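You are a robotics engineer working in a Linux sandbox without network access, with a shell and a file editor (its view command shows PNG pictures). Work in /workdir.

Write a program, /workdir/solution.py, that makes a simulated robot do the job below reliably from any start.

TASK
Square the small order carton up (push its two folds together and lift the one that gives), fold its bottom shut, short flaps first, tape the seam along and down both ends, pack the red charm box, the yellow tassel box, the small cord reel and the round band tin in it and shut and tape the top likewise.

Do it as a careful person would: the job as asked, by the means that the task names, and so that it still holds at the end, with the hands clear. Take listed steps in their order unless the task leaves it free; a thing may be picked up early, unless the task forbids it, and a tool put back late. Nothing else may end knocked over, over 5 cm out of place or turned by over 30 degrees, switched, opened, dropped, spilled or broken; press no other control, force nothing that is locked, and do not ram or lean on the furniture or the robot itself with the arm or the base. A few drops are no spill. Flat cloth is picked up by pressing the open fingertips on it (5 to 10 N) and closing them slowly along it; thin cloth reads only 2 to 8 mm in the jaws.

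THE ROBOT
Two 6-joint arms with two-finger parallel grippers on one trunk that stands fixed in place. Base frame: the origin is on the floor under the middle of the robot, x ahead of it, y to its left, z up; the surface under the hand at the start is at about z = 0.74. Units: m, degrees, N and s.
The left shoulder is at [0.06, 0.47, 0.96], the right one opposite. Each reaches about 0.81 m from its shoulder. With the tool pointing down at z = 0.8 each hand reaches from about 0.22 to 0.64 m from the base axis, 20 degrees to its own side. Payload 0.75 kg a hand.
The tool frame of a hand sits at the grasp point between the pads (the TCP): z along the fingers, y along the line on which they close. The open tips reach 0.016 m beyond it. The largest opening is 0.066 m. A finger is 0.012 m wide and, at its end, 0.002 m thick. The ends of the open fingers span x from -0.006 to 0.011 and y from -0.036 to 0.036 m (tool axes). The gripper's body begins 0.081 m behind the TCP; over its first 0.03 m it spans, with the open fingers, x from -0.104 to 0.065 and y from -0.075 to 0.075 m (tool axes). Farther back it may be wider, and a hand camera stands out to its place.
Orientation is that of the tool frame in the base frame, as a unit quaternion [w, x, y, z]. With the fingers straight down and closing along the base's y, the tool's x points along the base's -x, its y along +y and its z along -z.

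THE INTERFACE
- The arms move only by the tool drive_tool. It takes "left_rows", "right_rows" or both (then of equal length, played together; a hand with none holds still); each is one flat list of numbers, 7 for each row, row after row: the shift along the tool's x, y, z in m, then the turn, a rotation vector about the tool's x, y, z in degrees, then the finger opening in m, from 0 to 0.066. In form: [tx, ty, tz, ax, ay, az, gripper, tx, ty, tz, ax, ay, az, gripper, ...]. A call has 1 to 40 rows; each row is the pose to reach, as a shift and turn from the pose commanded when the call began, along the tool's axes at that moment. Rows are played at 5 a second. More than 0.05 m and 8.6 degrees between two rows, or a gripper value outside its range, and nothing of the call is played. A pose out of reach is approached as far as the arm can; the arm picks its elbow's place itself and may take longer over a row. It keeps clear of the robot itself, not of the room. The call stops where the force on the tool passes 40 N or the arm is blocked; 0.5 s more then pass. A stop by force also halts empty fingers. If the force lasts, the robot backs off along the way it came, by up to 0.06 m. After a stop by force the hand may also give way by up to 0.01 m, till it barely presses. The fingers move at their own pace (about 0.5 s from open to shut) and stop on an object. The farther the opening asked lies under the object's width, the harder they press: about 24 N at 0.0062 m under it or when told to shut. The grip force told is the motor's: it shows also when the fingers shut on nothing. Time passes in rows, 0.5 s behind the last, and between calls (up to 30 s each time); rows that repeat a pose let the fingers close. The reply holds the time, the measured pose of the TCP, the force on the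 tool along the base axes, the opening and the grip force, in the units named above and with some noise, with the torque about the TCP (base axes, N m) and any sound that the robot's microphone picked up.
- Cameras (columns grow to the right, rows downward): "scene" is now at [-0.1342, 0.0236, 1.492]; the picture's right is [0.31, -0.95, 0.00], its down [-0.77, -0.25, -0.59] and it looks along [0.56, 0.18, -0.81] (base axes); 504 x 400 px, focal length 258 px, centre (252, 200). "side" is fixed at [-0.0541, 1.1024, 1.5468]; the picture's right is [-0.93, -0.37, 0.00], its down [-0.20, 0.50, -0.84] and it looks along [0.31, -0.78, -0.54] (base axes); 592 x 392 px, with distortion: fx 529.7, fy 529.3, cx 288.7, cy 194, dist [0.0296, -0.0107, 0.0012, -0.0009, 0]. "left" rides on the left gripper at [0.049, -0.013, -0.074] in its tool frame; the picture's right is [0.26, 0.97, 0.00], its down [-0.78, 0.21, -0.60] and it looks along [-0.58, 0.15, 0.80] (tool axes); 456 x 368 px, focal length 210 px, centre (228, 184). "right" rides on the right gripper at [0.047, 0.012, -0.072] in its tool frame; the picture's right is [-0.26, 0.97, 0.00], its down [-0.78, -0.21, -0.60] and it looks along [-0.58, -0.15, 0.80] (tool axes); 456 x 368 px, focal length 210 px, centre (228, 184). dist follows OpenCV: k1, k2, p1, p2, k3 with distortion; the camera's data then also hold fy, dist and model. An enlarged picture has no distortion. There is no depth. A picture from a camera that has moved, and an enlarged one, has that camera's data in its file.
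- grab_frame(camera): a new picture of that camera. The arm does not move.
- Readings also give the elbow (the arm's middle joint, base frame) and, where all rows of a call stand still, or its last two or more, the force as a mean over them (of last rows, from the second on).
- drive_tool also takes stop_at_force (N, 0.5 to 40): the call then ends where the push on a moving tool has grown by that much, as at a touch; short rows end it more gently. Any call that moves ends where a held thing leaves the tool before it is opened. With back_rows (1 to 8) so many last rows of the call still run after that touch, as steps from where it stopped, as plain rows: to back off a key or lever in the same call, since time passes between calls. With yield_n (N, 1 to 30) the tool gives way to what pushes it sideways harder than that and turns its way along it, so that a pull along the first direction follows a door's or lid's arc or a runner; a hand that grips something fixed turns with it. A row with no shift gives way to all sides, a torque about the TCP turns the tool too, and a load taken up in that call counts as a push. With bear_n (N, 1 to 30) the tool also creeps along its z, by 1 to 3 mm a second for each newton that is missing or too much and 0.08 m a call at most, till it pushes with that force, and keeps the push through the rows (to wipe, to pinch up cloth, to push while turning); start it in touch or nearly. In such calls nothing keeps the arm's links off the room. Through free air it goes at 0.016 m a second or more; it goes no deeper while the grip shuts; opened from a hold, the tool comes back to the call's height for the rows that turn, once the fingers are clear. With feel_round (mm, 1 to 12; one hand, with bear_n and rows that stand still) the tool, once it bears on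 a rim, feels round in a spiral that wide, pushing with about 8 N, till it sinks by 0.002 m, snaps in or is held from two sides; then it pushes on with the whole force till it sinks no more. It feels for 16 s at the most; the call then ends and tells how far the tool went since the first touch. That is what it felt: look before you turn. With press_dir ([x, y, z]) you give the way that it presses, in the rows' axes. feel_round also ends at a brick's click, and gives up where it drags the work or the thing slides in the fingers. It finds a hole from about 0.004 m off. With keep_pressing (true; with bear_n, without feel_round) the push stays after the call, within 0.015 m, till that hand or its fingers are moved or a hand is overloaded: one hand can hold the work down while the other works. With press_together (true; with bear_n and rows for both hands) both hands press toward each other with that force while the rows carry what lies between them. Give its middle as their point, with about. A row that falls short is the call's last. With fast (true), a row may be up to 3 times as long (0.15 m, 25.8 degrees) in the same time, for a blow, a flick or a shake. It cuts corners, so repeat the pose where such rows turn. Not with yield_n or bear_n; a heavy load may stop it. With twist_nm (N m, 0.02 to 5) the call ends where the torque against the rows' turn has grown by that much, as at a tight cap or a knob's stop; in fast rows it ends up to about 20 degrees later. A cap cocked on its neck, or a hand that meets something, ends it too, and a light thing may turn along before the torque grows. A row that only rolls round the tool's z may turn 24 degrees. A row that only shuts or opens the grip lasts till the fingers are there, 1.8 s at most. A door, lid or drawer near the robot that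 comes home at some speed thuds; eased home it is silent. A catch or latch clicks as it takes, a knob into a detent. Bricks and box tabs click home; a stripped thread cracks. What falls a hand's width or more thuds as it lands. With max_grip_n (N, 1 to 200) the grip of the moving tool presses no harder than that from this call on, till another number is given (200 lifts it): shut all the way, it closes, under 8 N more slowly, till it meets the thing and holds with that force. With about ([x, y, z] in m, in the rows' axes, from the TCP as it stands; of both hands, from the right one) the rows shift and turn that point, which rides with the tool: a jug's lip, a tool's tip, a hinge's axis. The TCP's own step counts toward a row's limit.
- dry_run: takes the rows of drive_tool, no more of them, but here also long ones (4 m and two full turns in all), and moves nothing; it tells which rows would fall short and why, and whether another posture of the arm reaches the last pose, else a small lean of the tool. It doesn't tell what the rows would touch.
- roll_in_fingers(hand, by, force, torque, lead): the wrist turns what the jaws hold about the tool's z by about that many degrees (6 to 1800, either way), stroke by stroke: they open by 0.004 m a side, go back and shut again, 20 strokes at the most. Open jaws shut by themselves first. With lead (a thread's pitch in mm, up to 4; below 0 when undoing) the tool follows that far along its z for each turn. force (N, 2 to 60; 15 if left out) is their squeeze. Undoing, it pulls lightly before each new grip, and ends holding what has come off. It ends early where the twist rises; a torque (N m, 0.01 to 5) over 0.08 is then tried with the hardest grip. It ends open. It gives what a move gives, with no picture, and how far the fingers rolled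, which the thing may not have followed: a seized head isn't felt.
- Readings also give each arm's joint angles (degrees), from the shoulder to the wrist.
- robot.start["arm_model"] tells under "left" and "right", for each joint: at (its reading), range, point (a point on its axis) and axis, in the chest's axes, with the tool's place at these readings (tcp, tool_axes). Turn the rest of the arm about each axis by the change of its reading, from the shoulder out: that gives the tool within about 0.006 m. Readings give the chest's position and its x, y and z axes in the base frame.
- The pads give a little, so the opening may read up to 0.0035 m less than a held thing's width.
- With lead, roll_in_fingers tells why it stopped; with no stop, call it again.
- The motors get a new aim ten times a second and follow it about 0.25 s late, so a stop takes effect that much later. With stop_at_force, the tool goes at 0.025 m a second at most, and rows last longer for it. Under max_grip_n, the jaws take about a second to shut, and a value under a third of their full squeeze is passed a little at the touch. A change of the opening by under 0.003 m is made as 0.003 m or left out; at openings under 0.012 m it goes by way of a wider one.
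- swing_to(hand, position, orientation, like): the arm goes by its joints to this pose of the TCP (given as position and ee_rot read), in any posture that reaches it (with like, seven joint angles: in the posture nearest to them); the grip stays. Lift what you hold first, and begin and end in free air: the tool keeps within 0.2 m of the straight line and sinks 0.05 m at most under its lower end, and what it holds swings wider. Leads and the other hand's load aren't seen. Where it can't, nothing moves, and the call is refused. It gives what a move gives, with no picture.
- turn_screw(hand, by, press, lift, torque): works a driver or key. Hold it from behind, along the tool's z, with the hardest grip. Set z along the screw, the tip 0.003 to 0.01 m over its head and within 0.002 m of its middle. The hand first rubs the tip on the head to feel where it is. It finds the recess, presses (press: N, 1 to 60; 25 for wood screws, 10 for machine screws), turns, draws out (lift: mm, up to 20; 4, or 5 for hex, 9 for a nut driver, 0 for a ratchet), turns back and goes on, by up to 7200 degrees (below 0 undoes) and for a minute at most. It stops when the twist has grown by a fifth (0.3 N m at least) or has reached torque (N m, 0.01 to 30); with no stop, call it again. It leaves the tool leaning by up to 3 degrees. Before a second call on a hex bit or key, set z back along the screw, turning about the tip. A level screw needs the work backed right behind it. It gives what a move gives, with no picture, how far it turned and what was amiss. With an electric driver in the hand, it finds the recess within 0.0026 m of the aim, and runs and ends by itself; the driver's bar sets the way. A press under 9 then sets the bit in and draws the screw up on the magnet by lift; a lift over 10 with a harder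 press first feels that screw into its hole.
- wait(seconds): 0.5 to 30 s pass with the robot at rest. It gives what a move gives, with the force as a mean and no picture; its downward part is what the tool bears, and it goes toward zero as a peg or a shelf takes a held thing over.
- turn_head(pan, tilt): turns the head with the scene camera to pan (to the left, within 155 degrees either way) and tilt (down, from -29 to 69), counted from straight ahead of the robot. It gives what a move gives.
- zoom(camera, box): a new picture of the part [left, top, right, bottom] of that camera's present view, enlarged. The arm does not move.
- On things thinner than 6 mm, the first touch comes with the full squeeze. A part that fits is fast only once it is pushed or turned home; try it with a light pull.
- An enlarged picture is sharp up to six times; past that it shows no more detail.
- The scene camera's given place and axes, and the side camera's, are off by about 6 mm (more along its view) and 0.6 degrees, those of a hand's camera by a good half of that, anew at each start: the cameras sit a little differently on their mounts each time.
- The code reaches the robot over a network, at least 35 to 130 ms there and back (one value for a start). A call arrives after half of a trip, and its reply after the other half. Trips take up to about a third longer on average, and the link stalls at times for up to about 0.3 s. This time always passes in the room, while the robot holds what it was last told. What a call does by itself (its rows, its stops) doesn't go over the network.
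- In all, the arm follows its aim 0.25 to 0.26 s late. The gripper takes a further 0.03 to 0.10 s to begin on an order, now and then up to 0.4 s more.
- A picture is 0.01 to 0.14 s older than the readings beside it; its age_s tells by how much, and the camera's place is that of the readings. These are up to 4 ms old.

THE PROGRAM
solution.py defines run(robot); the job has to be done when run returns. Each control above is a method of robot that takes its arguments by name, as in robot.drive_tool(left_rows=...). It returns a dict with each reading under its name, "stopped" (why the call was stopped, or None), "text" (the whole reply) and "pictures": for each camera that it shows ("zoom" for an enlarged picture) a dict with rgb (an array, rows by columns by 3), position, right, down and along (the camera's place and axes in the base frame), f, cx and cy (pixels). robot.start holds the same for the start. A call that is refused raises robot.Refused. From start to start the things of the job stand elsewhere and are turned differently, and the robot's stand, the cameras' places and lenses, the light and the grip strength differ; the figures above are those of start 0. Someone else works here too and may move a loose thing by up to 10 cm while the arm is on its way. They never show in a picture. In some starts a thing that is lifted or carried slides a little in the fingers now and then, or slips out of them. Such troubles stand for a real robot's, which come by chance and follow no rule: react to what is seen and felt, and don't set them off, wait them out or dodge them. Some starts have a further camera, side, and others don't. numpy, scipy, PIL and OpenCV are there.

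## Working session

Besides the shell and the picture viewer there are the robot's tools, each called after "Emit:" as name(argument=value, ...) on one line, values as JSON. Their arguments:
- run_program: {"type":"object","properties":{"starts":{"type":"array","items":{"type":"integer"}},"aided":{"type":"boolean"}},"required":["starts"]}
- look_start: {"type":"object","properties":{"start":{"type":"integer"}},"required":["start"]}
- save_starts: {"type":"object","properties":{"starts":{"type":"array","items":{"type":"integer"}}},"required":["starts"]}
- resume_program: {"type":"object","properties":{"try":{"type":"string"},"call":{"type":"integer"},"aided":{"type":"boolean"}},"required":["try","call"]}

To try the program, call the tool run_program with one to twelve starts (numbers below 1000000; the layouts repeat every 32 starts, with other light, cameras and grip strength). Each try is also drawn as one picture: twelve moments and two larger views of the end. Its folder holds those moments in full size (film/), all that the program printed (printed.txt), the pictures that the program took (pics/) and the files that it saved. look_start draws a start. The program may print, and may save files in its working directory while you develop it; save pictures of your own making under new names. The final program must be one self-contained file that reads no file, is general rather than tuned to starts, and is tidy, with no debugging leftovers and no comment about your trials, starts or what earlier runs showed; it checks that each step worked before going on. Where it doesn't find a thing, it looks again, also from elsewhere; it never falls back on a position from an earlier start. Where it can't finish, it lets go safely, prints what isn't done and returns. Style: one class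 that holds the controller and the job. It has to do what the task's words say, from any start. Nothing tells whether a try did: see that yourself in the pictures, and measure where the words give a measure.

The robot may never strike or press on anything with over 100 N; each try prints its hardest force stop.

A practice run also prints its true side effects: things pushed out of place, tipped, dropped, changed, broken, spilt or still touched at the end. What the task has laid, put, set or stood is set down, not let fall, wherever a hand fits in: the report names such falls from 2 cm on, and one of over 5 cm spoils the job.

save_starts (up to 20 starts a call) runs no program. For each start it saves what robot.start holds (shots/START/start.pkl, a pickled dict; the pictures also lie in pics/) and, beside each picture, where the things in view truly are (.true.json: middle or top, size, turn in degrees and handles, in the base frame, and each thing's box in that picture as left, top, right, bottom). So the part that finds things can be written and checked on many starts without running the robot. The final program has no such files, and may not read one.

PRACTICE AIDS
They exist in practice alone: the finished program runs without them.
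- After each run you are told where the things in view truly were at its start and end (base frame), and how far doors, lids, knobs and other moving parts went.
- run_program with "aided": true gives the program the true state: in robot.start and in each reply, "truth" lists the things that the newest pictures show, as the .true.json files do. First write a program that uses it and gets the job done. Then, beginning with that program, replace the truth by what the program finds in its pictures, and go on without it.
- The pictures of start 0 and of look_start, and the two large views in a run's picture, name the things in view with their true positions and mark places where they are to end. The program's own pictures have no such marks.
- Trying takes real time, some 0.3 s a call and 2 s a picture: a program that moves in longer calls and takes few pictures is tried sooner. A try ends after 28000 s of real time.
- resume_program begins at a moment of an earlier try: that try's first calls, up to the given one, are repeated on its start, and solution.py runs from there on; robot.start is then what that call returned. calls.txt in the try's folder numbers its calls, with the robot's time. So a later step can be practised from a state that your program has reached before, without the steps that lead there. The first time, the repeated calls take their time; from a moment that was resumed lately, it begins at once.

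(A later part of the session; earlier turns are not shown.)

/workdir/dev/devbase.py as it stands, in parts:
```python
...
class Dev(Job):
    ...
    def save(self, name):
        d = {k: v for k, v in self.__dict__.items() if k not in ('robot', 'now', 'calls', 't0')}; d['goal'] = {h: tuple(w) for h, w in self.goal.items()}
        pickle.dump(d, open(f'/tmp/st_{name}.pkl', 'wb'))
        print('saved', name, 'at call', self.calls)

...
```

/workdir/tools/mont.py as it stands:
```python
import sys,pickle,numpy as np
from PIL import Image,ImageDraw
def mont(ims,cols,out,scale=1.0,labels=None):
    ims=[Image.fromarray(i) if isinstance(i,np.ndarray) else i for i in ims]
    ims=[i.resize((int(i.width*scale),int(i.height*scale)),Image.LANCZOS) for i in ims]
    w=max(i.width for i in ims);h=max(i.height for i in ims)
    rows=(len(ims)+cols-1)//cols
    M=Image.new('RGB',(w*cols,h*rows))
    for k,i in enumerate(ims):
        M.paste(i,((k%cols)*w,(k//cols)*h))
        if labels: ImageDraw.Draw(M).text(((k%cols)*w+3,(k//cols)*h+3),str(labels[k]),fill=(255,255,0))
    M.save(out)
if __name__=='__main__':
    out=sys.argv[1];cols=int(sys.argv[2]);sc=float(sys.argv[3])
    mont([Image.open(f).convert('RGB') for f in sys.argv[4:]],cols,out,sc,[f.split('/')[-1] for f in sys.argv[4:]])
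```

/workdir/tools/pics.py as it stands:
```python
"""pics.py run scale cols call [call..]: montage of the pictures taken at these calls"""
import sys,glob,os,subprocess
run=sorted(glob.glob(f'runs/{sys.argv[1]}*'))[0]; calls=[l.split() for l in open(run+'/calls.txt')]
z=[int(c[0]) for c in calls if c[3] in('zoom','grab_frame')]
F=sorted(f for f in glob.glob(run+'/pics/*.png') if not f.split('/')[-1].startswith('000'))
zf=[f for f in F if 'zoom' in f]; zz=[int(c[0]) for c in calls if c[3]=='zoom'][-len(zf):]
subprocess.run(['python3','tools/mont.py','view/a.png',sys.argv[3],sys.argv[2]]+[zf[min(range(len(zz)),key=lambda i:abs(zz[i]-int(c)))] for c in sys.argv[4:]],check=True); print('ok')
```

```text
truly, at the end (base frame, m): small order carton middle [0.429, -0.057, 0.792], turned -38.0 degrees; red charm box middle [0.335, -0.137, 0.765], turned 148.0 degrees; small order carton inside top [0.375, -0.126, 0.748], turned -38.0 degrees; yellow tassel box middle [0.381, -0.076, 0.763], turned -30.0 degrees; small cord reel middle [0.348, -0.139, 0.801], turned 50.0 degrees; round band tin middle [0.335, -0.072, 0.794], turned -126.0 degrees; small order carton back top flap middle [0.351, -0.162, 0.843], turned to 90.0 degrees (shut 90.0, open 0.0); small order carton right top flap middle [0.438, -0.175, 0.836], turned to 93.9 degrees (shut 90.0, open 0.0); small order carton back wall middle [0.324, -0.196, 0.792], turned to 91.0 degrees (shut 90.0, open 0.0); small order carton right wall middle [0.473, -0.201, 0.792], turned to 89.0 degrees (shut 90.0, open 0.0); red tape gun middle [0.531, -0.343, 0.769], turned -3.0 degrees; small order carton front top flap middle [0.402, -0.091, 0.843], turned to 90.3 degrees (shut 90.0, open 0.0); small order carton left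 top flap middle [0.315, -0.078, 0.839], turned to 90.0 degrees (shut 90.0, open 0.0); small order carton back bottom flap middle [0.351, -0.162, 0.742], turned to 90.0 degrees (shut 90.0, open 0.0)
truly, parts that move: small order carton back bottom flap turns from 90 (shut) to 0 (open) degrees: 0 at the start, 0 to 90.3 on the way, 90 at the end; small order carton back wall turns from 90 (shut) to 0 (open) degrees: 178 at the start, 45 to 178 on the way, 91 at the end; small order carton back top flap turns from 90 (shut) to 0 (open) degrees: 0 at the start, -74.3 to 90.4 on the way, 90 at the end; small order carton front bottom flap turns from 90 (shut) to 0 (open) degrees: 0 at the start, 0 to 90.5 on the way, 90 at the end; small order carton left bottom flap turns from 90 (shut) to 0 (open) degrees: 0 at the start, 0 to 154.2 on the way, 89.7 at the end; small order carton left wall turns from 90 (shut) to 0 (open) degrees: 2 at the start, 2 to 135 on the way, 89 at the end; small order carton front top flap turns from 90 (shut) to 0 (open) degrees: 0 at the start, -4 to 90.3 on the way, 90.3 at the end; small order carton left top flap turns from 90 (shut) to 0 (open) degrees: 0 at the start, -0.2 to 93.8 on the way, 90 at the end
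Trying again to square the carton, because the fold did not give.

start 18: the program ran to its end; ended at 1232 s after 767 calls; force stops 2, the hardest at 46 N; side effects: none; picture: runs/092_start18/film.png
truly, at the start (base frame, m): red charm box middle [0.323, 0.231, 0.758], turned 165.0 degrees; small order carton inside top [0.31, 0.041, 0.828], turned -80.0 degrees; yellow tassel box middle [0.596, 0.168, 0.756], turned -22.0 degrees; small cord reel middle [0.355, -0.274, 0.759], turned -73.0 degrees; round band tin middle [0.478, -0.267, 0.755], turned 123.0 degrees; small order carton left top flap middle [0.436, 0.099, 0.749], turned to 0.0 degrees (shut 90.0, open 0.0); small order carton back wall middle [0.383, -0.118, 0.752], turned to 178.0 degrees (shut 90.0, open 0.0); small order carton left wall middle [0.348, 0.084, 0.749], turned to 2.0 degrees (shut 90.0, open 0.0); small order carton back bottom flap middle [0.29, -0.134, 0.752], turned to 0.0 degrees (shut 90.0, open 0.0); small order carton right wall middle [0.389, -0.153, 0.745], turned to 2.0 degrees (shut 90.0, open 0.0); small order carton right bottom flap middle [0.3, -0.168, 0.745], turned to -0.0 degrees (shut 90.0, open 0.0); small order carton front top flap middle [0.446, 0.065, 0.742], turned to 0.0 degrees (shut 90.0, open 0.0); small order carton back top flap middle [0.475, -0.102, 0.752], turned to 0.0 degrees (shut 90.0, open 0.0); small order carton left bottom flap middle [0.259, 0.068, 0.749], turned to 0.0 degrees (shut 90.0, open 0.0); small order carton right top flap middle [0.477, -0.137, 0.745], turned to -0.0 degrees (shut 90.0, open 0.0); small order carton front bottom flap middle [0.261, 0.033, 0.742], turned to 0.0 degrees (shut 90.0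, open 0.0)
truly, at the end (base frame, m): small order carton middle [0.429, -0.057, 0.792], turned -39.0 degrees; red charm box middle [0.328, -0.133, 0.765], turned 145.0 degrees; small order carton inside top [0.374, -0.125, 0.748], turned -39.0 degrees; yellow tassel box middle [0.387, -0.072, 0.763], turned -41.0 degrees; small cord reel middle [0.362, -0.156, 0.799], turned -21.0 degrees; round band tin middle [0.348, -0.083, 0.79], turned -173.0 degrees; small order carton back top flap middle [0.347, -0.159, 0.843], turned to 90.2 degrees (shut 90.0, open 0.0); small order carton right top flap middle [0.436, -0.174, 0.836], turned to 94.6 degrees (shut 90.0, open 0.0); small order carton back wall middle [0.32, -0.193, 0.792], turned to 90.1 degrees (shut 90.0, open 0.0); small order carton right wall middle [0.47, -0.201, 0.792], turned to 89.9 degrees (shut 90.0, open 0.0); red tape gun middle [0.534, -0.433, 0.769], turned 10.0 degrees; small order carton front top flap middle [0.402, -0.091, 0.843], turned to 90.3 degrees (shut 90.0, open 0.0); small order carton left top flap middle [0.313, -0.076, 0.839], turned to 90.1 degrees (shut 90.0, open 0.0)
truly, parts that move: small order carton left top flap turns from 90 (shut) to 0 (open) degrees: 0 at the start, 0 to 100.1 on the way, 90.1 at the end; small order carton back wall turns from 90 (shut) to 0 (open) degrees: 178 at the start, 45 to 178 on the way, 90.1 at the end; small order carton left wall turns from 90 (shut) to 0 (open) degrees: 2 at the start, 2 to 135 on the way, 89.9 at the end; small order carton back bottom flap turns from 90 (shut) to 0 (open) degrees: 0 at the start, -1.7 to 90.6 on the way, 90 at the end; small order carton right wall turns from 90 (shut) to 0 (open) degrees: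 2 at the start, 2 to 135 on the way, 89.9 at the end; small order carton right bottom flap turns from 90 (shut) to 0 (open) degrees: -0 at the start, -0 to 154.3 on the way, 89.7 at the end; small order carton front top flap turns from 90 (shut) to 0 (open) degrees: 0 at the start, -3 to 90.3 on the way, 90.3 at the end; small order carton back top flap turns from 90 (shut) to 0 (open) degrees: 0 at the start, -75 to 90.6 on the way, 90.2 at the end
Trying again to fold the near bottom flap, because the near flap did not fold.
Trying again to fold the near bottom flap, because stopped in row 3 (right hand): the force on the tool passed its limit at 45 N (the readings are from after the stop).
Trying again to fold the near bottom flap, because the short flaps jam.
Trying again to pack the small cord reel, because stopped in row 2 (right hand): the force on the tool passed its limit at 46 N (the readings are from after the stop).

start 19: the program ran to its end; ended at 1115 s after 706 calls; force stops 1, the hardest at 48 N; side effects: none; picture: runs/092_start19/film.png
truly, at the start (base frame, m): red charm box middle [0.625, 0.243, 0.758], turned -7.0 degrees; small order carton inside top [0.437, 0.085, 0.828], turned -90.0 degrees; yellow tassel box middle [0.554, 0.409, 0.756], turned 67.0 degrees; small cord reel middle [0.407, -0.285, 0.759], turned -90.0 degrees; round band tin middle [0.55, -0.251, 0.755], turned 129.0 degrees; small order carton left bottom flap middle [0.392, 0.12, 0.749], turned to 0.0 degrees (shut 90.0, open 0.0); small order carton front bottom flap middle [0.388, 0.085, 0.742], turned to 0.0 degrees (shut 90.0, open 0.0); small order carton left wall middle [0.482, 0.12, 0.749], turned to 2.0 degrees (shut 90.0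, open 0.0); small order carton left top flap middle [0.572, 0.12, 0.749], turned to 0.0 degrees (shut 90.0, open 0.0); small order carton back bottom flap middle [0.388, -0.085, 0.752], turned to 0.0 degrees (shut 90.0, open 0.0); small order carton front top flap middle [0.576, 0.085, 0.742], turned to 0.0 degrees (shut 90.0, open 0.0); small order carton back wall middle [0.482, -0.085, 0.752], turned to 178.0 degrees (shut 90.0, open 0.0); small order carton back top flap middle [0.576, -0.085, 0.752], turned to 0.0 degrees (shut 90.0, open 0.0)
truly, at the end (base frame, m): small order carton middle [0.436, -0.051, 0.792], turned -39.0 degrees; red charm box middle [0.341, -0.126, 0.765], turned -37.0 degrees; small order carton inside top [0.381, -0.118, 0.748], turned -39.0 degrees; yellow tassel box middle [0.379, -0.065, 0.763], turned -37.0 degrees; small cord reel middle [0.373, -0.15, 0.799], turned -8.0 degrees; round band tin middle [0.358, -0.073, 0.797], turned -78.0 degrees; small order carton back top flap middle [0.356, -0.154, 0.843], turned to 90.2 degrees (shut 90.0, open 0.0); small order carton right top flap middle [0.443, -0.17, 0.836], turned to 94.0 degrees (shut 90.0, open 0.0); small order carton back wall middle [0.328, -0.188, 0.792], turned to 91.2 degrees (shut 90.0, open 0.0); red tape gun middle [0.52, -0.399, 0.769], turned -6.0 degrees; small order carton right wall middle [0.476, -0.197, 0.792], turned to 88.8 degrees (shut 90.0, open 0.0); small order carton front top flap middle [0.408, -0.085, 0.843], turned to 90.3 degrees (shut 90.0, open 0.0); small order carton left top flap middle [0.322, -0.069, 0.839], turned to 90.0 degrees (shut 90.0, open 0.0)
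truly, parts that move: small order carton left bottom flap turns from 90 (shut) to 0 (open) degrees: 0 at the start, 0 to 156.9 on the way, 89.7 at the end; small order carton front bottom flap turns from 90 (shut) to 0 (open) degrees: 0 at the start, 0 to 90.4 on the way, 90 at the end; small order carton left wall turns from 90 (shut) to 0 (open) degrees: 2 at the start, 2 to 135 on the way, 88.8 at the end; small order carton left top flap turns from 90 (shut) to 0 (open) degrees: 0 at the start, 0 to 90.8 on the way, 90 at the end; small order carton back bottom flap turns from 90 (shut) to 0 (open) degrees: 0 at the start, 0 to 90.4 on the way, 90 at the end; small order carton front top flap turns from 90 (shut) to 0 (open) degrees: 0 at the start, -5.4 to 90.3 on the way, 90.3 at the end; small order carton back wall turns from 90 (shut) to 0 (open) degrees: 178 at the start, 45 to 178 on the way, 91.2 at the end; small order carton back top flap turns from 90 (shut) to 0 (open) degrees: 0 at the start, -77.9 to 90.4 on the way, 90.2 at the end
Trying again to fold the short top flaps, because stopped in row 2 (right hand): the force on the tool passed its limit at 48 N (the readings are from after the stop).

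start 20: the program ran to its end; ended at 1204 s after 732 calls; force stops 0; side effects: none; picture: runs/092_start20/film.png
truly, at the start (base frame, m): red charm box middle [0.364, 0.463, 0.758], turned 10.0 degrees; small order carton inside top [0.337, 0.135, 0.828], turned -90.0 degrees; yellow tassel box middle [0.471, 0.34, 0.756], turned -71.0 degrees; small cord reel middle [0.282, -0.219, 0.759], turned -9.0 degrees; round band tin middle [0.488, -0.191, 0.755], turned 83.0 degrees; small order carton back bottom flap middle [0.288, -0.035, 0.752], turned to 0.0 degrees (shut 90.0, open 0.0); small order carton left wall middle [0.382, 0.17, 0.749], turned to 2.0 degrees (shut 90.0, open 0.0); small order carton left bottom flap middle [0.292, 0.17, 0.749], turned to 0.0 degrees (shut 90.0, open 0.0); small order carton back wall middle [0.382, -0.035, 0.752], turned to 178.0 degrees (shut 90.0, open 0.0); small order carton left top flap middle [0.472, 0.17, 0.749], turned to 0.0 degrees (shut 90.0, open 0.0); small order carton front bottom flap middle [0.288, 0.135, 0.742], turned to 0.0 degrees (shut 90.0, open 0.0); small order carton front top flap middle [0.476, 0.135, 0.742], turned to 0.0 degrees (shut 90.0, open 0.0); small order carton back top flap middle [0.476, -0.035, 0.752], turned to 0.0 degrees (shut 90.0, open 0.0); red tape gun middle [0.411, -0.338, 0.769], turned 5.0 degrees
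truly, at the end (base frame, m): small order carton middle [0.438, -0.038, 0.792], turned -39.0 degrees; red charm box middle [0.344, -0.128, 0.764], turned -36.0 degrees; yellow tassel box middle [0.384, -0.059, 0.763], turned 148.0 degrees; round band tin middle [0.349, -0.055, 0.794], turned 162.0 degrees; red tape gun middle [0.412, -0.342, 0.769], turned -3.0 degrees; small order carton back top flap middle [0.358, -0.142, 0.843], turned to 90.1 degrees (shut 90.0, open 0.0); small order carton right top flap middle [0.446, -0.157, 0.833], turned to 98.7 degrees (shut 90.0, open 0.0); small order carton back wall middle [0.331, -0.175, 0.792], turned to 90.8 degrees (shut 90.0, open 0.0); small order carton right wall middle [0.48, -0.183, 0.792], turned to 89.2 degrees (shut 90.0, open 0.0); small order carton front top flap middle [0.411, -0.072, 0.843], turned to 90.3 degrees (shut 90.0, open 0.0); small order carton left top flap middle [0.324, -0.057, 0.839], turned to 90.0 degrees (shut 90.0, open 0.0)
truly, parts that move: small order carton back bottom flap turns from 90 (shut) to 0 (open) degrees: 0 at the start, -1.5 to 90.5 on the way, 90 at the end; small order carton left wall turns from 90 (shut) to 0 (open) degrees: 2 at the start, 2 to 135 on the way, 89.2 at the end; small order carton left bottom flap turns from 90 (shut) to 0 (open) degrees: 0 at the start, 0 to 154.8 on the way, 89.7 at the end; small order carton back wall turns from 90 (shut) to 0 (open) degrees: 178 at the start, 45 to 178 on the way, 90.8 at the end; small order carton left top flap turns from 90 (shut) to 0 (open) degrees: 0 at the start, 0 to 92.4 on the way, 90 at the end; small order carton front bottom flap turns from 90 (shut) to 0 (open) degrees: 0 at the start, -0.8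 to 90.5 on the way, 90 at the end; small order carton front top flap turns from 90 (shut) to 0 (open) degrees: 0 at the start, -5.4 to 90.3 on the way, 90.3 at the end; small order carton back top flap turns from 90 (shut) to 0 (open) degrees: 0 at the start, -79.8 to 90.5 on the way, 90.1 at the end
Trying again to tape the bottom, because the tape does not cover the seam and the near end.

start 21: the program ran to its end; ended at 1061 s after 641 calls; force stops 0; side effects: none; picture: runs/092_start21/film.png
truly, at the start (base frame, m): small order carton middle [0.382, 0.085, 0.742], turned -90.0 degrees; red charm box middle [0.314, 0.348, 0.758], turned -11.0 degrees; small order carton inside top [0.337, 0.085, 0.828], turned -90.0 degrees; yellow tassel box middle [0.47, 0.308, 0.756], turned -64.0 degrees; small cord reel middle [0.503, -0.247, 0.759], turned -64.0 degrees; round band tin middle [0.368, -0.247, 0.755], turned -72.0 degrees; small order carton back wall middle [0.382, -0.085, 0.752], turned to 178.0 degrees (shut 90.0, open 0.0); small order carton back bottom flap middle [0.288, -0.085, 0.752], turned to 0.0 degrees (shut 90.0, open 0.0); small order carton left wall middle [0.382, 0.12, 0.749], turned to 2.0 degrees (shut 90.0, open 0.0); small order carton back top flap middle [0.476, -0.085, 0.752], turned to 0.0 degrees (shut 90.0, open 0.0); small order carton left top flap middle [0.472, 0.12, 0.749], turned to 0.0 degrees (shut 90.0, open 0.0); small order carton left bottom flap middle [0.292, 0.12, 0.749], turned to 0.0 degrees (shut 90.0, open 0.0); small order carton front bottom flap middle [0.288, 0.085, 0.742], turned to 0.0 degrees (shut 90.0, open 0.0); small order carton front top flap middle [0.476,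 0.085, 0.742], turned to 0.0 degrees (shut 90.0, open 0.0); red tape gun middle [0.411, -0.388, 0.769], turned 5.0 degrees; gold yarn cone middle [0.747, 0.37, 0.807], turned 90.0 degrees
truly, at the end (base frame, m): small order carton middle [0.438, -0.056, 0.792], turned -41.0 degrees; red charm box middle [0.342, -0.134, 0.764], turned -43.0 degrees; small order carton inside top [0.38, -0.121, 0.748], turned -41.0 degrees; yellow tassel box middle [0.388, -0.079, 0.763], turned 140.0 degrees; small cord reel middle [0.359, -0.145, 0.8], turned 12.0 degrees; round band tin middle [0.337, -0.069, 0.798], turned 2.0 degrees; red tape gun middle [0.418, -0.394, 0.769], turned -4.0 degrees; small order carton back top flap middle [0.354, -0.156, 0.843], turned to 90.2 degrees (shut 90.0, open 0.0); small order carton right top flap middle [0.44, -0.174, 0.839], turned to 90.5 degrees (shut 90.0, open 0.0); small order carton back wall middle [0.325, -0.188, 0.792], turned to 91.1 degrees (shut 90.0, open 0.0); small order carton right wall middle [0.473, -0.203, 0.792], turned to 88.9 degrees (shut 90.0, open 0.0); small order carton front top flap middle [0.409, -0.088, 0.843], turned to 90.3 degrees (shut 90.0, open 0.0); small order carton left top flap middle [0.323, -0.069, 0.839], turned to 90.0 degrees (shut 90.0, open 0.0)
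truly, parts that move: small order carton back wall turns from 90 (shut) to 0 (open) degrees: 178 at the start, 45 to 178 on the way, 91.1 at the end; small order carton back bottom flap turns from 90 (shut) to 0 (open) degrees: 0 at the start, 0 to 90.3 on the way, 90 at the end; small order carton left wall turns from 90 (shut) to 0 (open) degrees: 2 at the start, 2 to 135 on the way, 88.9 at the end; small order carton back top flap turns from 90 (shut) to 0 (open) degrees: 0 at the start, -76.4 to 90.3 on the way, 90.2 at the end; small order carton left top flap turns from 90 (shut) to 0 (open) degrees: 0 at the start, 0 to 95.9 on the way, 90 at the end; small order carton left bottom flap turns from 90 (shut) to 0 (open) degrees: 0 at the start, 0 to 152.4 on the way, 89.7 at the end; small order carton front bottom flap turns from 90 (shut) to 0 (open) degrees: 0 at the start, 0 to 90.3 on the way, 90 at the end; small order carton front top flap turns from 90 (shut) to 0 (open) degrees: 0 at the start, -2.7 to 90.3 on the way, 90.3 at the end

start 22: the program ran to its end; ended at 1006 s after 607 calls; force stops 1, the hardest at 53 N; side effects: none; picture: runs/092_start22/film.png
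truly, at the start (base frame, m): small order carton middle [0.432, 0.035, 0.742], turned -90.0 degrees; red charm box middle [0.332, 0.293, 0.758], turned 89.0 degrees; small order carton inside top [0.387, 0.035, 0.828], turned -90.0 degrees; yellow tassel box middle [0.544, 0.222, 0.756], turned -153.0 degrees; small cord reel middle [0.329, -0.31, 0.759], turned -69.0 degrees; round band tin middle [0.5, -0.307, 0.755], turned 21.0 degrees; small order carton left bottom flap middle [0.342, 0.07, 0.749], turned to 0.0 degrees (shut 90.0, open 0.0); small order carton left wall middle [0.432, 0.07, 0.749], turned to 2.0 degrees (shut 90.0, open 0.0); small order carton front bottom flap middle [0.338, 0.035, 0.742], turned to 0.0 degrees (shut 90.0, open 0.0); small order carton left top flap middle [0.522, 0.07, 0.749], turned to 0.0 degrees (shut 90.0, open 0.0); small order carton back bottom flap middle [0.338, -0.135, 0.752], turned to 0.0 degrees (shut 90.0, open 0.0); small order carton front top flap middle [0.526, 0.035, 0.742], turned to 0.0 degrees (shut 90.0, open 0.0); small order carton back wall middle [0.432, -0.135, 0.752], turned to 178.0 degrees (shut 90.0, open 0.0); small order carton back top flap middle [0.526, -0.135, 0.752], turned to 0.0 degrees (shut 90.0, open 0.0)
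truly, at the end (base frame, m): small order carton middle [0.438, -0.046, 0.792], turned -37.0 degrees; red charm box middle [0.341, -0.125, 0.765], turned -36.0 degrees; small order carton inside top [0.386, -0.115, 0.748], turned -37.0 degrees; yellow tassel box middle [0.392, -0.066, 0.763], turned -34.0 degrees; small cord reel middle [0.368, -0.144, 0.8], turned 10.0 degrees; round band tin middle [0.353, -0.072, 0.797], turned 113.0 degrees; small order carton back top flap middle [0.362, -0.152, 0.843], turned to 90.2 degrees (shut 90.0, open 0.0); red tape gun middle [0.463, -0.43, 0.769], turned 14.0 degrees; small order carton right top flap middle [0.449, -0.164, 0.838], turned to 91.6 degrees (shut 90.0, open 0.0); small order carton back wall middle [0.336, -0.186, 0.792], turned to 91.1 degrees (shut 90.0, open 0.0); small order carton right wall middle [0.484, -0.19, 0.792], turned to 88.9 degrees (shut 90.0, open 0.0); small order carton front top flap middle [0.412, -0.081, 0.843], turned to 90.3 degrees (shut 90.0, open 0.0); small order carton left top flap middle [0.324, -0.068, 0.839], turned to 90.1 degrees (shut 90.0, open 0.0)
truly, parts that move: small order carton left bottom flap turns from 90 (shut) to 0 (open) degrees: 0 at the start, 0 to 153.9 on the way, 89.7 at the end; small order carton left wall turns from 90 (shut) to 0 (open) degrees: 2 at the start, 2 to 135 on the way, 88.9 at the end; small order carton front bottom flap turns from 90 (shut) to 0 (open) degrees: 0 at the start, 0 to 90.6 on the way, 90 at the end; small order carton left top flap turns from 90 (shut) to 0 (open) degrees: 0 at the start, 0 to 94 on the way, 90.1 at the end; small order carton back bottom flap turns from 90 (shut) to 0 (open) degrees: 0 at the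 start, 0 to 90.4 on the way, 90 at the end; small order carton front top flap turns from 90 (shut) to 0 (open) degrees: 0 at the start, -2.8 to 90.3 on the way, 90.3 at the end; small order carton back wall turns from 90 (shut) to 0 (open) degrees: 178 at the start, 45 to 178 on the way, 91.1 at the end; small order carton back top flap turns from 90 (shut) to 0 (open) degrees: 0 at the start, -77 to 90.3 on the way, 90.2 at the end
Trying again to square the carton, because the carton sank back.
Trying again to square the carton, because stopped in row 9 (right hand): the force on the tool passed its limit at 53 N (the readings are from after the stop).

start 25: the program ran to its end; ended at 1087 s after 678 calls; force stops 0; side effects: none; picture: runs/092_start25/film.png
truly, at the start (base frame, m): small order carton middle [0.412, 0.124, 0.742], turned -85.0 degrees; red charm box middle [0.337, 0.363, 0.758], turned -141.0 degrees; small order carton inside top [0.368, 0.121, 0.828], turned -85.0 degrees; yellow tassel box middle [0.552, 0.297, 0.756], turned 173.0 degrees; small cord reel middle [0.375, -0.211, 0.759], turned -54.0 degrees; round band tin middle [0.497, -0.199, 0.755], turned -117.0 degrees; small order carton back bottom flap middle [0.333, -0.053, 0.752], turned to 0.0 degrees (shut 90.0, open 0.0); small order carton back wall middle [0.426, -0.045, 0.752], turned to 178.0 degrees (shut 90.0, open 0.0); small order carton left top flap middle [0.499, 0.167, 0.749], turned to 0.0 degrees (shut 90.0, open 0.0); small order carton left wall middle [0.409, 0.159, 0.749], turned to 2.0 degrees (shut 90.0, open 0.0); small order carton front bottom flap middle [0.319, 0.117, 0.742], turned to 0.0 degrees (shut 90.0, open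 0.0); small order carton left bottom flap middle [0.32, 0.152, 0.749], turned to 0.0 degrees (shut 90.0, open 0.0); small order carton front top flap middle [0.506, 0.132, 0.742], turned to 0.0 degrees (shut 90.0, open 0.0); small order carton back top flap middle [0.52, -0.037, 0.752], turned to 0.0 degrees (shut 90.0, open 0.0); white yarn cone middle [0.707, 0.55, 0.807], turned 90.0 degrees; gold yarn cone middle [0.797, 0.42, 0.807], turned 90.0 degrees
truly, at the end (base frame, m): small order carton middle [0.439, -0.048, 0.792], turned -40.0 degrees; red charm box middle [0.345, -0.13, 0.764], turned 145.0 degrees; yellow tassel box middle [0.384, -0.072, 0.763], turned -38.0 degrees; small cord reel middle [0.364, -0.142, 0.8], turned 21.0 degrees; round band tin middle [0.352, -0.064, 0.794], turned -43.0 degrees; small order carton back top flap middle [0.357, -0.15, 0.843], turned to 90.1 degrees (shut 90.0, open 0.0); small order carton right top flap middle [0.444, -0.167, 0.834], turned to 96.2 degrees (shut 90.0, open 0.0); small order carton back wall middle [0.329, -0.183, 0.792], turned to 91.1 degrees (shut 90.0, open 0.0); red tape gun middle [0.505, -0.385, 0.769], turned -17.0 degrees; small order carton right wall middle [0.477, -0.194, 0.792], turned to 88.9 degrees (shut 90.0, open 0.0); small order carton front top flap middle [0.411, -0.081, 0.843], turned to 90.3 degrees (shut 90.0, open 0.0); small order carton left top flap middle [0.324, -0.064, 0.839], turned to 90.0 degrees (shut 90.0, open 0.0)
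truly, parts that move: small order carton back bottom flap turns from 90 (shut) to 0 (open) degrees: 0 at the start, -2.1 to 90.4 on the way, 90 at the end; small order carton back wall turns from 90 (shut) to 0 (open) degrees: 178 at the start, 45 to 178 on the way, 91.1 at the end; small order carton left top flap turns from 90 (shut) to 0 (open) degrees: 0 at the start, 0 to 90 on the way, 90 at the end; small order carton left wall turns from 90 (shut) to 0 (open) degrees: 2 at the start, 2 to 135 on the way, 88.9 at the end; small order carton front bottom flap turns from 90 (shut) to 0 (open) degrees: 0 at the start, -2.7 to 90.4 on the way, 90 at the end; small order carton left bottom flap turns from 90 (shut) to 0 (open) degrees: 0 at the start, 0 to 155.5 on the way, 89.7 at the end; small order carton front top flap turns from 90 (shut) to 0 (open) degrees: 0 at the start, -4.8 to 90.3 on the way, 90.3 at the end; small order carton back top flap turns from 90 (shut) to 0 (open) degrees: 0 at the start, -75.9 to 90.3 on the way, 90.1 at the end
Trying again to square the carton, because the fold did not give.
Trying again to pack the yellow tassel box, because a finger landed on something beside the yellow tassel box.

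start 26: the program ran to its end; ended at 1072 s after 636 calls; force stops 0; side effects: none; picture: runs/092_start26/film.png
truly, at the start (base frame, m): red charm box middle [0.431, 0.269, 0.758], turned -68.0 degrees; small order carton inside top [0.401, 0.035, 0.828], turned -89.0 degrees; yellow tassel box middle [0.561, 0.282, 0.756], turned 82.0 degrees; small cord reel middle [0.358, -0.329, 0.759], turned 150.0 degrees; round band tin middle [0.506, -0.326, 0.755], turned 6.0 degrees; small order carton left bottom flap middle [0.355, 0.069, 0.749], turned to 0.0 degrees (shut 90.0, open 0.0); small order carton back bottom flap middle [0.356, -0.136, 0.752], turned to 0.0 degrees (shut 90.0, open 0.0); small order carton front bottom flap middle [0.352, 0.033, 0.742], turned to 0.0 degrees (shut 90.0, open 0.0); small order carton left wall middle [0.445, 0.071, 0.749], turned to 2.0 degrees (shut 90.0, open 0.0); small order carton back wall middle [0.449, -0.134, 0.752], turned to 178.0 degrees (shut 90.0, open 0.0); small order carton left top flap middle [0.535, 0.073, 0.749], turned to 0.0 degrees (shut 90.0, open 0.0); small order carton front top flap middle [0.539, 0.038, 0.742], turned to 0.0 degrees (shut 90.0, open 0.0); small order carton back top flap middle [0.543, -0.132, 0.752], turned to 0.0 degrees (shut 90.0, open 0.0)
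truly, at the end (base frame, m): small order carton middle [0.326, -0.186, 0.876], turned -40.0 degrees; red charm box middle [0.43, 0.302, 0.758], turned -69.0 degrees; small order carton inside top [0.382, -0.119, 0.921], turned -40.0 degrees; yellow tassel box middle [0.561, 0.282, 0.756], turned 82.0 degrees; small cord reel middle [0.332, -0.34, 0.759], turned 154.0 degrees; round band tin middle [0.506, -0.326, 0.755], turned 6.0 degrees; small order carton front bottom flap middle [0.354, -0.153, 0.927], turned to 90.4 degrees (shut 90.0, open 0.0); small order carton right bottom flap middle [0.446, -0.171, 0.92], turned to 94.5 degrees (shut 90.0, open 0.0); small order carton right wall middle [0.478, -0.199, 0.876], turned to 87.7 degrees (shut 90.0, open 0.0); small order carton back bottom flap middle [0.415, -0.09, 0.927], turned to 90.4 degrees (shut 90.0, open 0.0); small order carton left bottom flap middle [0.322, -0.072, 0.918], turned to 97.1 degrees (shut 90.0, open 0.0); red tape gun middle [0.486, -0.464, 0.769], turned 13.0 degrees; small order carton front top flap middle [0.327, -0.185, 0.783], turned to 2.1 degrees (shut 90.0, open 0.0); small order carton right top flap middle [0.478, -0.199, 0.787], turned to -0.0 degrees (shut 90.0, open 0.0); small order carton back wall middle [0.442, -0.057, 0.876], turned to 92.3 degrees (shut 90.0, open 0.0); small order carton left wall middle [0.291, -0.043, 0.876], turned to 87.7 degrees (shut 90.0, open 0.0)
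truly, parts that move: small order carton left bottom flap turns from 90 (shut) to 0 (open) degrees: 0 at the start, 0 to 160.8 on the way, 97.1 at the end; small order carton back bottom flap turns from 90 (shut) to 0 (open) degrees: 0 at the start, 0 to 90.4 on the way, 90.4 at the end; small order carton front bottom flap turns from 90 (shut) to 0 (open) degrees: 0 at the start, 0 to 90.5 on the way, 90.4 at the end; small order carton left wall turns from 90 (shut) to 0 (open) degrees: 2 at the start, 2 to 135 on the way, 87.7 at the end; small order carton back wall turns from 90 (shut) to 0 (open) degrees: 178 at the start, 45 to 178 on the way, 92.3 at the end; small order carton left top flap turns from 90 (shut) to 0 (open) degrees: 0 at the start, 0 to 0 on the way, -0 at the end; small order carton front top flap turns from 90 (shut) to 0 (open) degrees: 0 at the start, 0 to 12.2 on the way, 2.1 at the end; small order carton back top flap turns from 90 (shut) to 0 (open) degrees: 0 at the start, -3.2 to 1.2 on the way, -0.7 at the end
Trying again to square the carton, because the fold did not give.
Trying again to tape the bottom, because the tape does not run down the far end.
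Trying again to tape the bottom, because the tape does not run down the far end.
Trying again to tape the bottom, because the tape does not run down the far end.
Trying again to tape the bottom, because the tape does not run down the far end.
```

```bash
cd /workdir
for s in 14 26; do echo == $s; awk '/^## 7/,0' runs/092_start$s/log.txt | grep -E "roll|taped|seen|lean|TROUB|STOP" | sed -E 's/ read\([^)]*\)//; s/ g[0-9.]+ / /' | cut -c1-130 | head -22; done
```

```text
== 14
   roller [0,-4,-10] [2,4,1] 0.04
   seen(-146,12,44) TRUE(-132,16,59) lean-2 w(5,-5) rot(5,4,-7)
   lean -35
[235] roll -134,-60 F(-2,-3,-4) TRUE(-136,7,-20) lean-40 w(1,-4) rot(-1,6,-4) rip
[237] roll -123,-12 F(0,0,-5) TRUE(-100,14,27) lean-41 w(-2,-3) rot(-2,6,-2) rip
[239] roll -106,36 F(-1,3,-2) TRUE(-96,-5,50) lean-3 w(-0,1) rot(-2,3,-6)
[242] roll -106,8 F(1,0,-3) TRUE(-94,3,26) lean-6 w(-1,-1) rot(-1,4,-6)
[244] roll -25,8 F(-1,2,3) TRUE(-3,1,14) lean-9 w(3,-0) rot(2,1,-8) rip, rip, rip
[249] roll 132,8 F(1,-1,-4) TRUE(154,-21,-8) lean2 w(2,6) rot(1,-3,-9) rip, rip, rip
   lean 66
[251] roll 155,-15 F(-1,0,-3) TRUE(144,-20,-38) lean62 w(5,4) rot(-3,-6,-5)
   roller [4,-8,27] [3,-2,-5] 0.22
   seen(154,-30,-27) TRUE(148,-30,-51) lean60 w(5,6) rot(-3,-7,-6)
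[256] roll 150,-30 F(-4,-2,-4) TRUE(150,5,-49) lean59 w(5,4) rot(-2,-6,-6)
[261] roll 134,-30 F(5,-2,-4) TRUE(136,1,-70) lean53 w(6,3) rot(-1,-7,-12)
[263] roll 130,-62 F(11,-0,-1) TRUE(136,4,-101) lean53 w(8,1) rot(1,-7,-12) snap
[265] roll 155,25 F(1,0,-6) TRUE(173,5,-8) lean37 w(3,5) rot(-1,-4,-12)
[268] roll 130,100 F(-0,0,-6) TRUE(157,2,94) lean14 w(0,5) rot(-2,-2,-11)
   taped [47,46,45,45,45,44,42,40,37,33,3,3,2]
!TROUBLE the tape does not cover the seam and the near end
   roller [-1,-4,-15] [3,4,-1] 0.05
   seen(-146,19,43) TRUE(-133,24,58) lean-2 w(5,-6) rot(5,5,-7)
== 26
   roller [-7,5,-6] [1,-1,3] 0.1
   seen(-155,10,44) TRUE(-154,12,43) lean8 w(-0,-0) rot(0,0,3)
   lean -35
[260] roll -134,-60 F(-4,-2,-5) TRUE(-137,-4,-80) lean-26 w(-7,1) rot(-3,-2,9)
[262] roll -126,-12 F(-6,-1,-7) TRUE(-139,-16,-44) lean-23 w(-14,1) rot(-9,-6,12)
[264] roll -106,36 F(-2,5,-2) TRUE(-105,0,28) lean6 w(1,3) rot(0,-1,3)
[268] roll -106,8 F(-2,2,9) TRUE(-108,-5,14) lean2 w(2,3) rot(1,-3,2) rip
[270] roll -25,8 F(-3,3,5) TRUE(-33,-5,13) lean4 w(0,2) rot(0,-2,3) rip, rip
[275] roll 132,8 F(1,-0,-4) TRUE(134,-0,4) lean12 w(-1,3) rot(-1,-2,2) rip, rip, rip
   lean 64
[277] roll 155,-15 F(1,1,-3) TRUE(161,7,-4) lean66 w(1,-3) rot(3,-0,1)
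   roller [-1,3,-8] [-0,-1,4] 0.1
   seen(153,11,-19) TRUE(168,7,-3) lean65 w(1,-2) rot(2,-1,1)
[282] roll 150,-30 F(5,4,-4) TRUE(165,2,-18) lean65 w(1,-2) rot(3,-0,1)
[286] roll 134,-30 F(-1,-3,-5) TRUE(134,2,-8) lean64 w(3,-3) rot(3,-0,-1)
[288] roll 115,-62 F(5,-0,-2) TRUE(135,5,-52) lean58 w(5,-6) rot(6,-1,-6) rip, rip
[290] roll 155,25 F(-0,1,-6) TRUE(189,-1,27) lean42 w(5,-3) rot(6,-1,-6) snap
[293] roll 130,100 F(0,-0,-5) TRUE(159,3,115) lean19 w(1,-1) rot(1,2,-4)
   taped [47,45,46,46,44,42,38,34,26,19,50,49,49]
   taped [3,2]
!TROUBLE the tape does not run down the far end
   roller [-6,4,-5] [1,-1,2] 0.11
```

```bash
cd /workdir; for d in runs/092_start*; do grep -E "roll -1[1-4][0-9],-(60|12) " $d/log.txt | sed -E 's/.*read\(([^)]*)\) F\(([^)]*)\) g([0-9.]+) TRUE\(([^)]*)\) lean(-?[0-9]+) w\(([^)]*)\) rot\(([^)]*)\)/g\3 T\4 L\5 w\6/; s/, rip/+/g' | paste - - | sed "s/^/${d#runs/092_start} /" | cut -c1-120 | head -5; done; grep -h "gripper_force" /dev/null; grep -E "^   lean -" runs/092*/log.txt | awk '{print $3}' | sort | uniq -c
```

```text
14 g21.9 T-136,7,-20 L-40 w1,-4 rip	g22.2 T-100,14,27 L-41 w-2,-3 rip
14 g21.9 T-137,9,-8 L-38 w-0,-5 rip	g22.1 T-100,11,48 L-40 w-3,-4
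14 g22.1 T-137,15,-28 L-35 w2,-4 rip	g23.0 T-127,8,16 L-34 w3,-3 rip+
14 g22.0 T-138,5,-27 L-37 w1,-4 rip	g21.9 T-88,11,32 L-43 w-1,-2 rip
14 g22.0 T-137,17,-26 L-38 w2,-4 rip	g21.8 T-88,10,36 L-44 w-4,-1
15 g22.1 T-131,6,-60 L-32 w-2,-1	g22.4 T-131,10,-20 L-30 w-3,-2 rip
15 g22.4 T-132,7,-68 L-30 w-1,-0	g23.0 T-132,12,-29 L-29 w-1,-0 rip
16 g22.9 T-137,3,-58 L-22 w-0,1	g22.9 T-137,2,-12 L-21 w-2,0 rip
16 g22.3 T-135,-1,-61 L-29 w-1,1 rip	g23.2 T-135,-3,-23 L-27 w-3,0 rip, snap+
18 g23.4 T-138,4,-44 L-31 w1,0 rip	g22.9 T-124,-1,11 L-33 w1,0 rip
18 g22.4 T-134,4,-40 L-37 w-0,1 rip	g23.4 T-135,3,-3 L-34 w-2,-0 snap+, snap+
19 g22.1 T-138,7,-53 L-31 w0,-1	g23.0 T-137,11,-10 L-28 w-0,-1 rip
19 g21.9 T-134,1,-52 L-35 w-0,0 rip	g22.8 T-134,2,-19 L-31 w-2,-1 snap+
20 g23.1 T-136,3,-79 L-26 w-1,3	g23.1 T-137,7,-33 L-25 w2,3 rip
20 g23.4 T-136,0,-73 L-28 w-0,2	g23.7 T-138,-2,-37 L-27 w-3,1 rip
20 g23.1 T-134,-11,-73 L-30 w-2,3 rip	g23.1 T-135,-10,-34 L-29 w-2,3 rip, snap+
21 g22.4 T-137,-3,-83 L-27 w-1,0	g22.9 T-136,5,-41 L-26 w-0,0 rip
21 g22.6 T-135,-11,-84 L-27 w-3,0 rip	g22.9 T-135,-10,-42 L-26 w-2,0 rip, snap+
22 g22.4 T-136,5,-66 L-25 w1,1	g22.7 T-136,5,-20 L-23 w-0,0 rip
22 g22.4 T-134,-4,-68 L-25 w-0,2 rip	g23.0 T-133,-5,-28 L-24 w-0,2 rip, snap+
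25 g23.0 T-140,1,-57 L-27 w-2,-2	g23.2 T-137,3,-10 L-27 w-4,-3 rip
25 g22.7 T-133,3,-50 L-33 w-2,-2 rip	g23.0 T-134,-1,-12 L-30 w-4,-3 snap+
26 g23.8 T-137,-4,-80 L-26 w-7,1	g25.7 T-139,-16,-44 L-23 w-14,1
26 g24.1 T-137,-8,-79 L-26 w-7,1	g26.1 T-139,-18,-46 L-22 w-16,1
26 g24.4 T-138,-1,-80 L-26 w-8,1	g27.1 T-140,-14,-47 L-21 w-18,1
26 g24.8 T-137,-24,-81 L-25 w-12,1	g27.4 T-139,-37,-47 L-21 w-20,2
26 g25.4 T-138,-13,-85 L-24 w-14,-0	g28.7 T-142,-30,-51 L-18 w-25,2
      1 -26
      2 -29
      6 -32
     18 -35
```

```bash
cd /workdir; F='s/ z(792|876) t90//; s/ F\([^)]*\)//g'; awk '/^## 14/,0' runs/092_start15/log.txt | sed -E "$F" | cut -c1-150 | head -16; echo; awk '/^## 14/,/^## 15/' runs/092_start19/log.txt | sed -E "$F" | cut -c1-150 | head -9; echo; for d in runs/092_start*; do awk '/^## 14/,/^## 15/' $d/log.txt | grep -E "tips|shorts in" | head -3 | sed -E 's/.*shorts in.*\| wall[0-9]+//; s/ d\(.*//; s/ *tips//' | tr '\n' ' '; echo; done
```

```text
## 14 fold the short top flaps @645
[648]   carton 7% E(0,-6,0) wall91 R0 L0 F4 N-46 d(-1,5) yaw99 | [91, -45, 3]
   tips l [5,13,-1] [-0,-0,4] 0.02
   tips r [4,-1,-6] [-2,-0,0] 0.02
[652]   carton BAD10% E(13,-13,0) wall91 L2 R2 F4 N-46 d(-13,13) yaw99 | [90, -47, 3]
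!TROUBLE the carton gave way instead of its short flaps
[657]   carton 7% E(2,-5,-0) wall91 L1 R1 d(-9,1) yaw99 | [91, -45, 3]
[660]   carton 7% E(2,-5,-0) wall91 R1 L1 F4 N-46 d(-1,5) yaw99 | [91, -45, 3]
   tips l [5,12,-0] [-0,-1,4] 0.02
   tips r [3,-1,-6] [-1,-0,0] 0.02
   STOP 663 in row 7 (left hand): limit at 41 N  l28,28,12 F-1,1,-0
!TROUBLE stopped in row 7 (left hand): the force on the tool passed its limit at 41 N (the readings
[667]   carton 7% E(1,-5,-0) wall91 L1 R2 d(-16,19) yaw100 | [91, -45, 3]
[670]   carton 7% E(1,-5,-0) wall91 R2 L1 N-46 F4 d(-1,5) yaw100 | [91, -45, 3]
   tips l [8,11,1] [-1,0,4] 0.01
   tips r [3,-3,-0] [-0,-0,1] 0.03

## 14 fold the short top flaps @494
[497]   carton 7% E(-5,-2,1) wall88 R-0 L0 F-1 N-45 d(3,0) yaw95 | [89, -44, -2]
   tips l [5,9,2] [-1,-1,3] 0.02
   tips r [-1,8,-0] [0,0,-2] 0.01
[501]   carton 7% E(-4,-3,1) wall88 L37 R29 F-1 N-45 d(3,0) yaw95 | [90, -44, -2]
[505|763] shorts in : L e(9,3,4) g65 R e(10,-5,8) g66 | wall88 L80 R76 F-1 d(3,0) yaw95
   STOP 510 in row 2 (right hand): limit at 48 N  r3,15,18 F-2,-2,7
!TROUBLE stopped in row 2 (right hand): the force on the tool passed its limit at 48 N (the reading
[515]   carton BAD12% E(39,4,2) wall88 L47 R88 d(-39,-6) yaw95 | [89, -45, -2]


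 l [5,13,-1] [-0,-0,4] 0.02  r [4,-1,-6] [-2,-0,0] 0.02  l [5,12,-0] [-0,-1,4] 0.02 
 l [-1,-1,-4] [1,1,-1] 0.05  r [-1,13,-3] [-1,-0,-4] 0.03  R74 L81 F1 
 l [-4,-13,-8] [2,0,-3] 0.02  r [-2,17,8] [2,2,-4] 0.02  L82 R86 F1 
 l [5,9,2] [-1,-1,3] 0.02  r [-1,8,-0] [0,0,-2] 0.01  L80 R76 F-1 
 l [2,11,-0] [-0,0,3] 0.02  r [8,-7,-13] [-3,-0,2] 0.03  L80 R72 F-1 
 l [-4,-2,-5] [2,-2,0] 0.01  r [6,-3,-13] [-4,-1,1] 0.02  L74 R72 F0 
 l [-2,-11,-4] [1,1,-3] 0.04  r [8,5,-9] [-3,1,-1] 0.01  L87 R71 F0 
 l [-1,12,1] [-0,1,3] 0.01  r [-0,7,3] [1,0,-2] 0.01  L76 R73 F-0 
```

```bash
cd /workdir; python3 tools/pics.py 092_start15 0.9 2 648 652 >/dev/null; cp view/a.png view/b.png; python3 tools/pics.py 092_start19 0.9 1 505 > /dev/null; cp view/a.png view/c.png; python3 - <<'P'
from PIL import Image
a,b=Image.open('/workdir/view/b.png'),Image.open('/workdir/view/c.png'); m=Image.new('RGB',(a.width+b.width,max(a.height,b.height))); m.paste(a,(0,0)); m.paste(b,(a.width,0)); m.save('/workdir/view/a.png')
P
```

```text
(no output)
```

View /workdir/view/a.png

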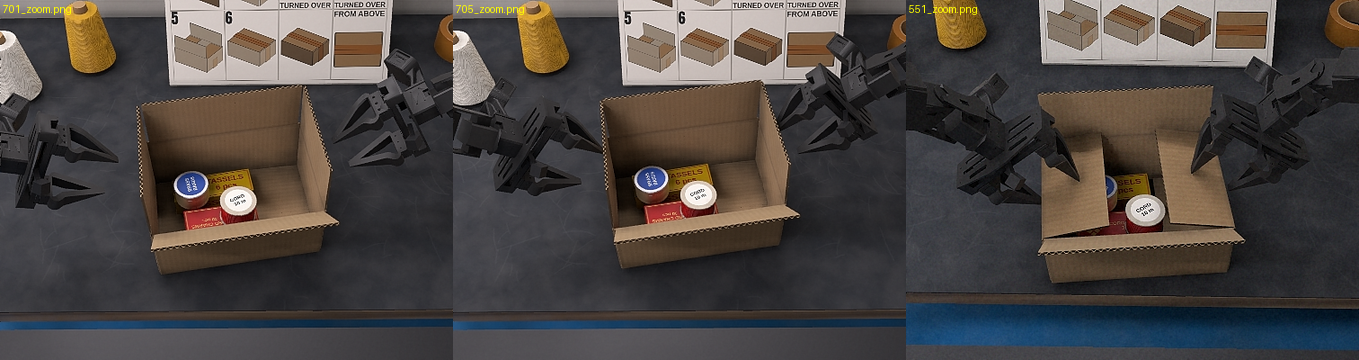

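```bash
cd /workdir; grep -E "^##| F-?[0-9]+ " runs/092_start15/log.txt | sed -E 's/^\[([0-9]+).* (F-?[0-9]+) .*/\1\2/; s/^## ([0-9]+).*/#\1/' | awk '/#8/,0' | tr '\n' ' ' | cut -c1-500; echo; F='s/ z(792|876) t90//; s/ F\([^)]*\)//g'; awk '/^## 5/,/^## 6/' runs/092_start18/log.txt | sed -E "$F" | grep -v tips | cut -c1-140 | head -14; awk '/^## 13/,/^## 14/' runs/092_start18/log.txt | grep -B3 STOP | cut -c1-130; awk '/^## 2/,/^## 3/' runs/092_start22/log.txt | sed -E "$F" | grep -B3 -E "sank|STOP" | cut -c1-140
```

```text
#8 459F90 466F90 468F90 470F90 473F90 478F90 483F90 485F90 487F90 491F90 499F4 #9 502F4 505F-2 509F4 #10 531F4 #11 565F4 #12 600F4 #13 #14 648F4 652F4 660F4 670F4 684F4 687F4 691F4 699F4 713F4 716F4 730F4 733F4 746F4 749F4 753F4 761F4 775F4 778F4 790F4 793F4 805F4 808F4 812F4 814F4 

## 5 fold the near bottom flap @195
[198]   carton 4% E(-4,1,-1) wall88 N0 L94 F-1 R9 d(4,-0) yaw108 | [91, 1, -1]
[200|274] held : L e(3,5,4) g52 R e(1,-1,2) g0 | wall88 L108 N0 F-1 R9 d(3,-5) yaw108
[202|279] near down : L e(22,28,3) g53 R e(-61,24,18) g0 | wall88 L115 N2 F-1 R9 pitch-16 d(25,20) yaw107 z884 t91
!TROUBLE the near flap did not fold
[207]   carton 3% E(-4,2,-1) wall88 R9 L108 F-1 N1 d(-1,-4) yaw115 | [91, 0, -1]
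[210]   carton 3% E(-5,2,0) wall88 R9 L108 N1 F-1 d(4,-2) yaw115 | [91, 1, 0]
[217|308] clamped : L e(2,-1,4) g60 R e(5,-3,4) g0 | wall88 R9 L94 N1 F-1 d(-1,2) yaw116 l<5,-8,35> r<-3,-14,35>
[219|310] clamped : L e(6,-1,3) g60 R e(10,-3,4) g0 | wall88 R9 L94 N1 F-1 d(-1,-0) yaw116 l<6,-9,35> r<-4,-13,35>
[221|312] clamped : L e(1,-6,5) g59 R e(13,-6,4) g0 | wall88 R9 L94 N1 F-1 d(-4,5) yaw104 l<5,-9,36> r<-3,-14,35>
[224]   carton 2% E(-7,-1,-1) wall88 R9 L94 N1 F-1 d(-1,2) yaw104 | [92, 1, -1]
[227]   carton 2% E(-6,-1,-1) wall88 R9 L94 N1 F-1 d(7,1) yaw104 | [92, 1, -2]
[231]   carton 2% E(-5,0,0) wall88 R16 L94 F-1 N1 pitch-7 d(10,1) yaw104 z880 t90 | [91, 6, -4]
[235|332] shorts in : L e(6,8,1) g66 R e(23,-24,1) g65 | wall88 L93 R14 F-1 N1 pitch-7 d(17,5) yaw105 z880 t90
[575]   thing cor 2% E(2,-3,0)
[577]   thing cor 2% E(-2,-6,0)
[581]   thing cor 5% E(-5,-0,0)
   STOP 589 in row 2 (right hand): limit at 46 N  r8,5,17 F-0,-1,5
[88|100] opened 85 3.762: L e(6,12,-4) g40 R e(5,9,23) g65 | wall89 pitch12 d(37,1) yaw92 z747 t3
[92|110] leaning : L e(1,0,0) g40 R e(-8,4,11) g66 | wall135 d(10,-1) yaw94 z742 t0
[95]   carton 2% E(1,-3,0) wall69 d(-2,-7) yaw95 z742 t0 | [69, 0, 0]
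!TROUBLE the carton sank back
[98]   carton 2% E(1,-3,0) wall69 d(30,3) yaw95 z742 t0 | [69, 0, 0]
   STOP 100 in row 9 (right hand): limit at 53 N  r-0,8,159 F-3,-3,1
```

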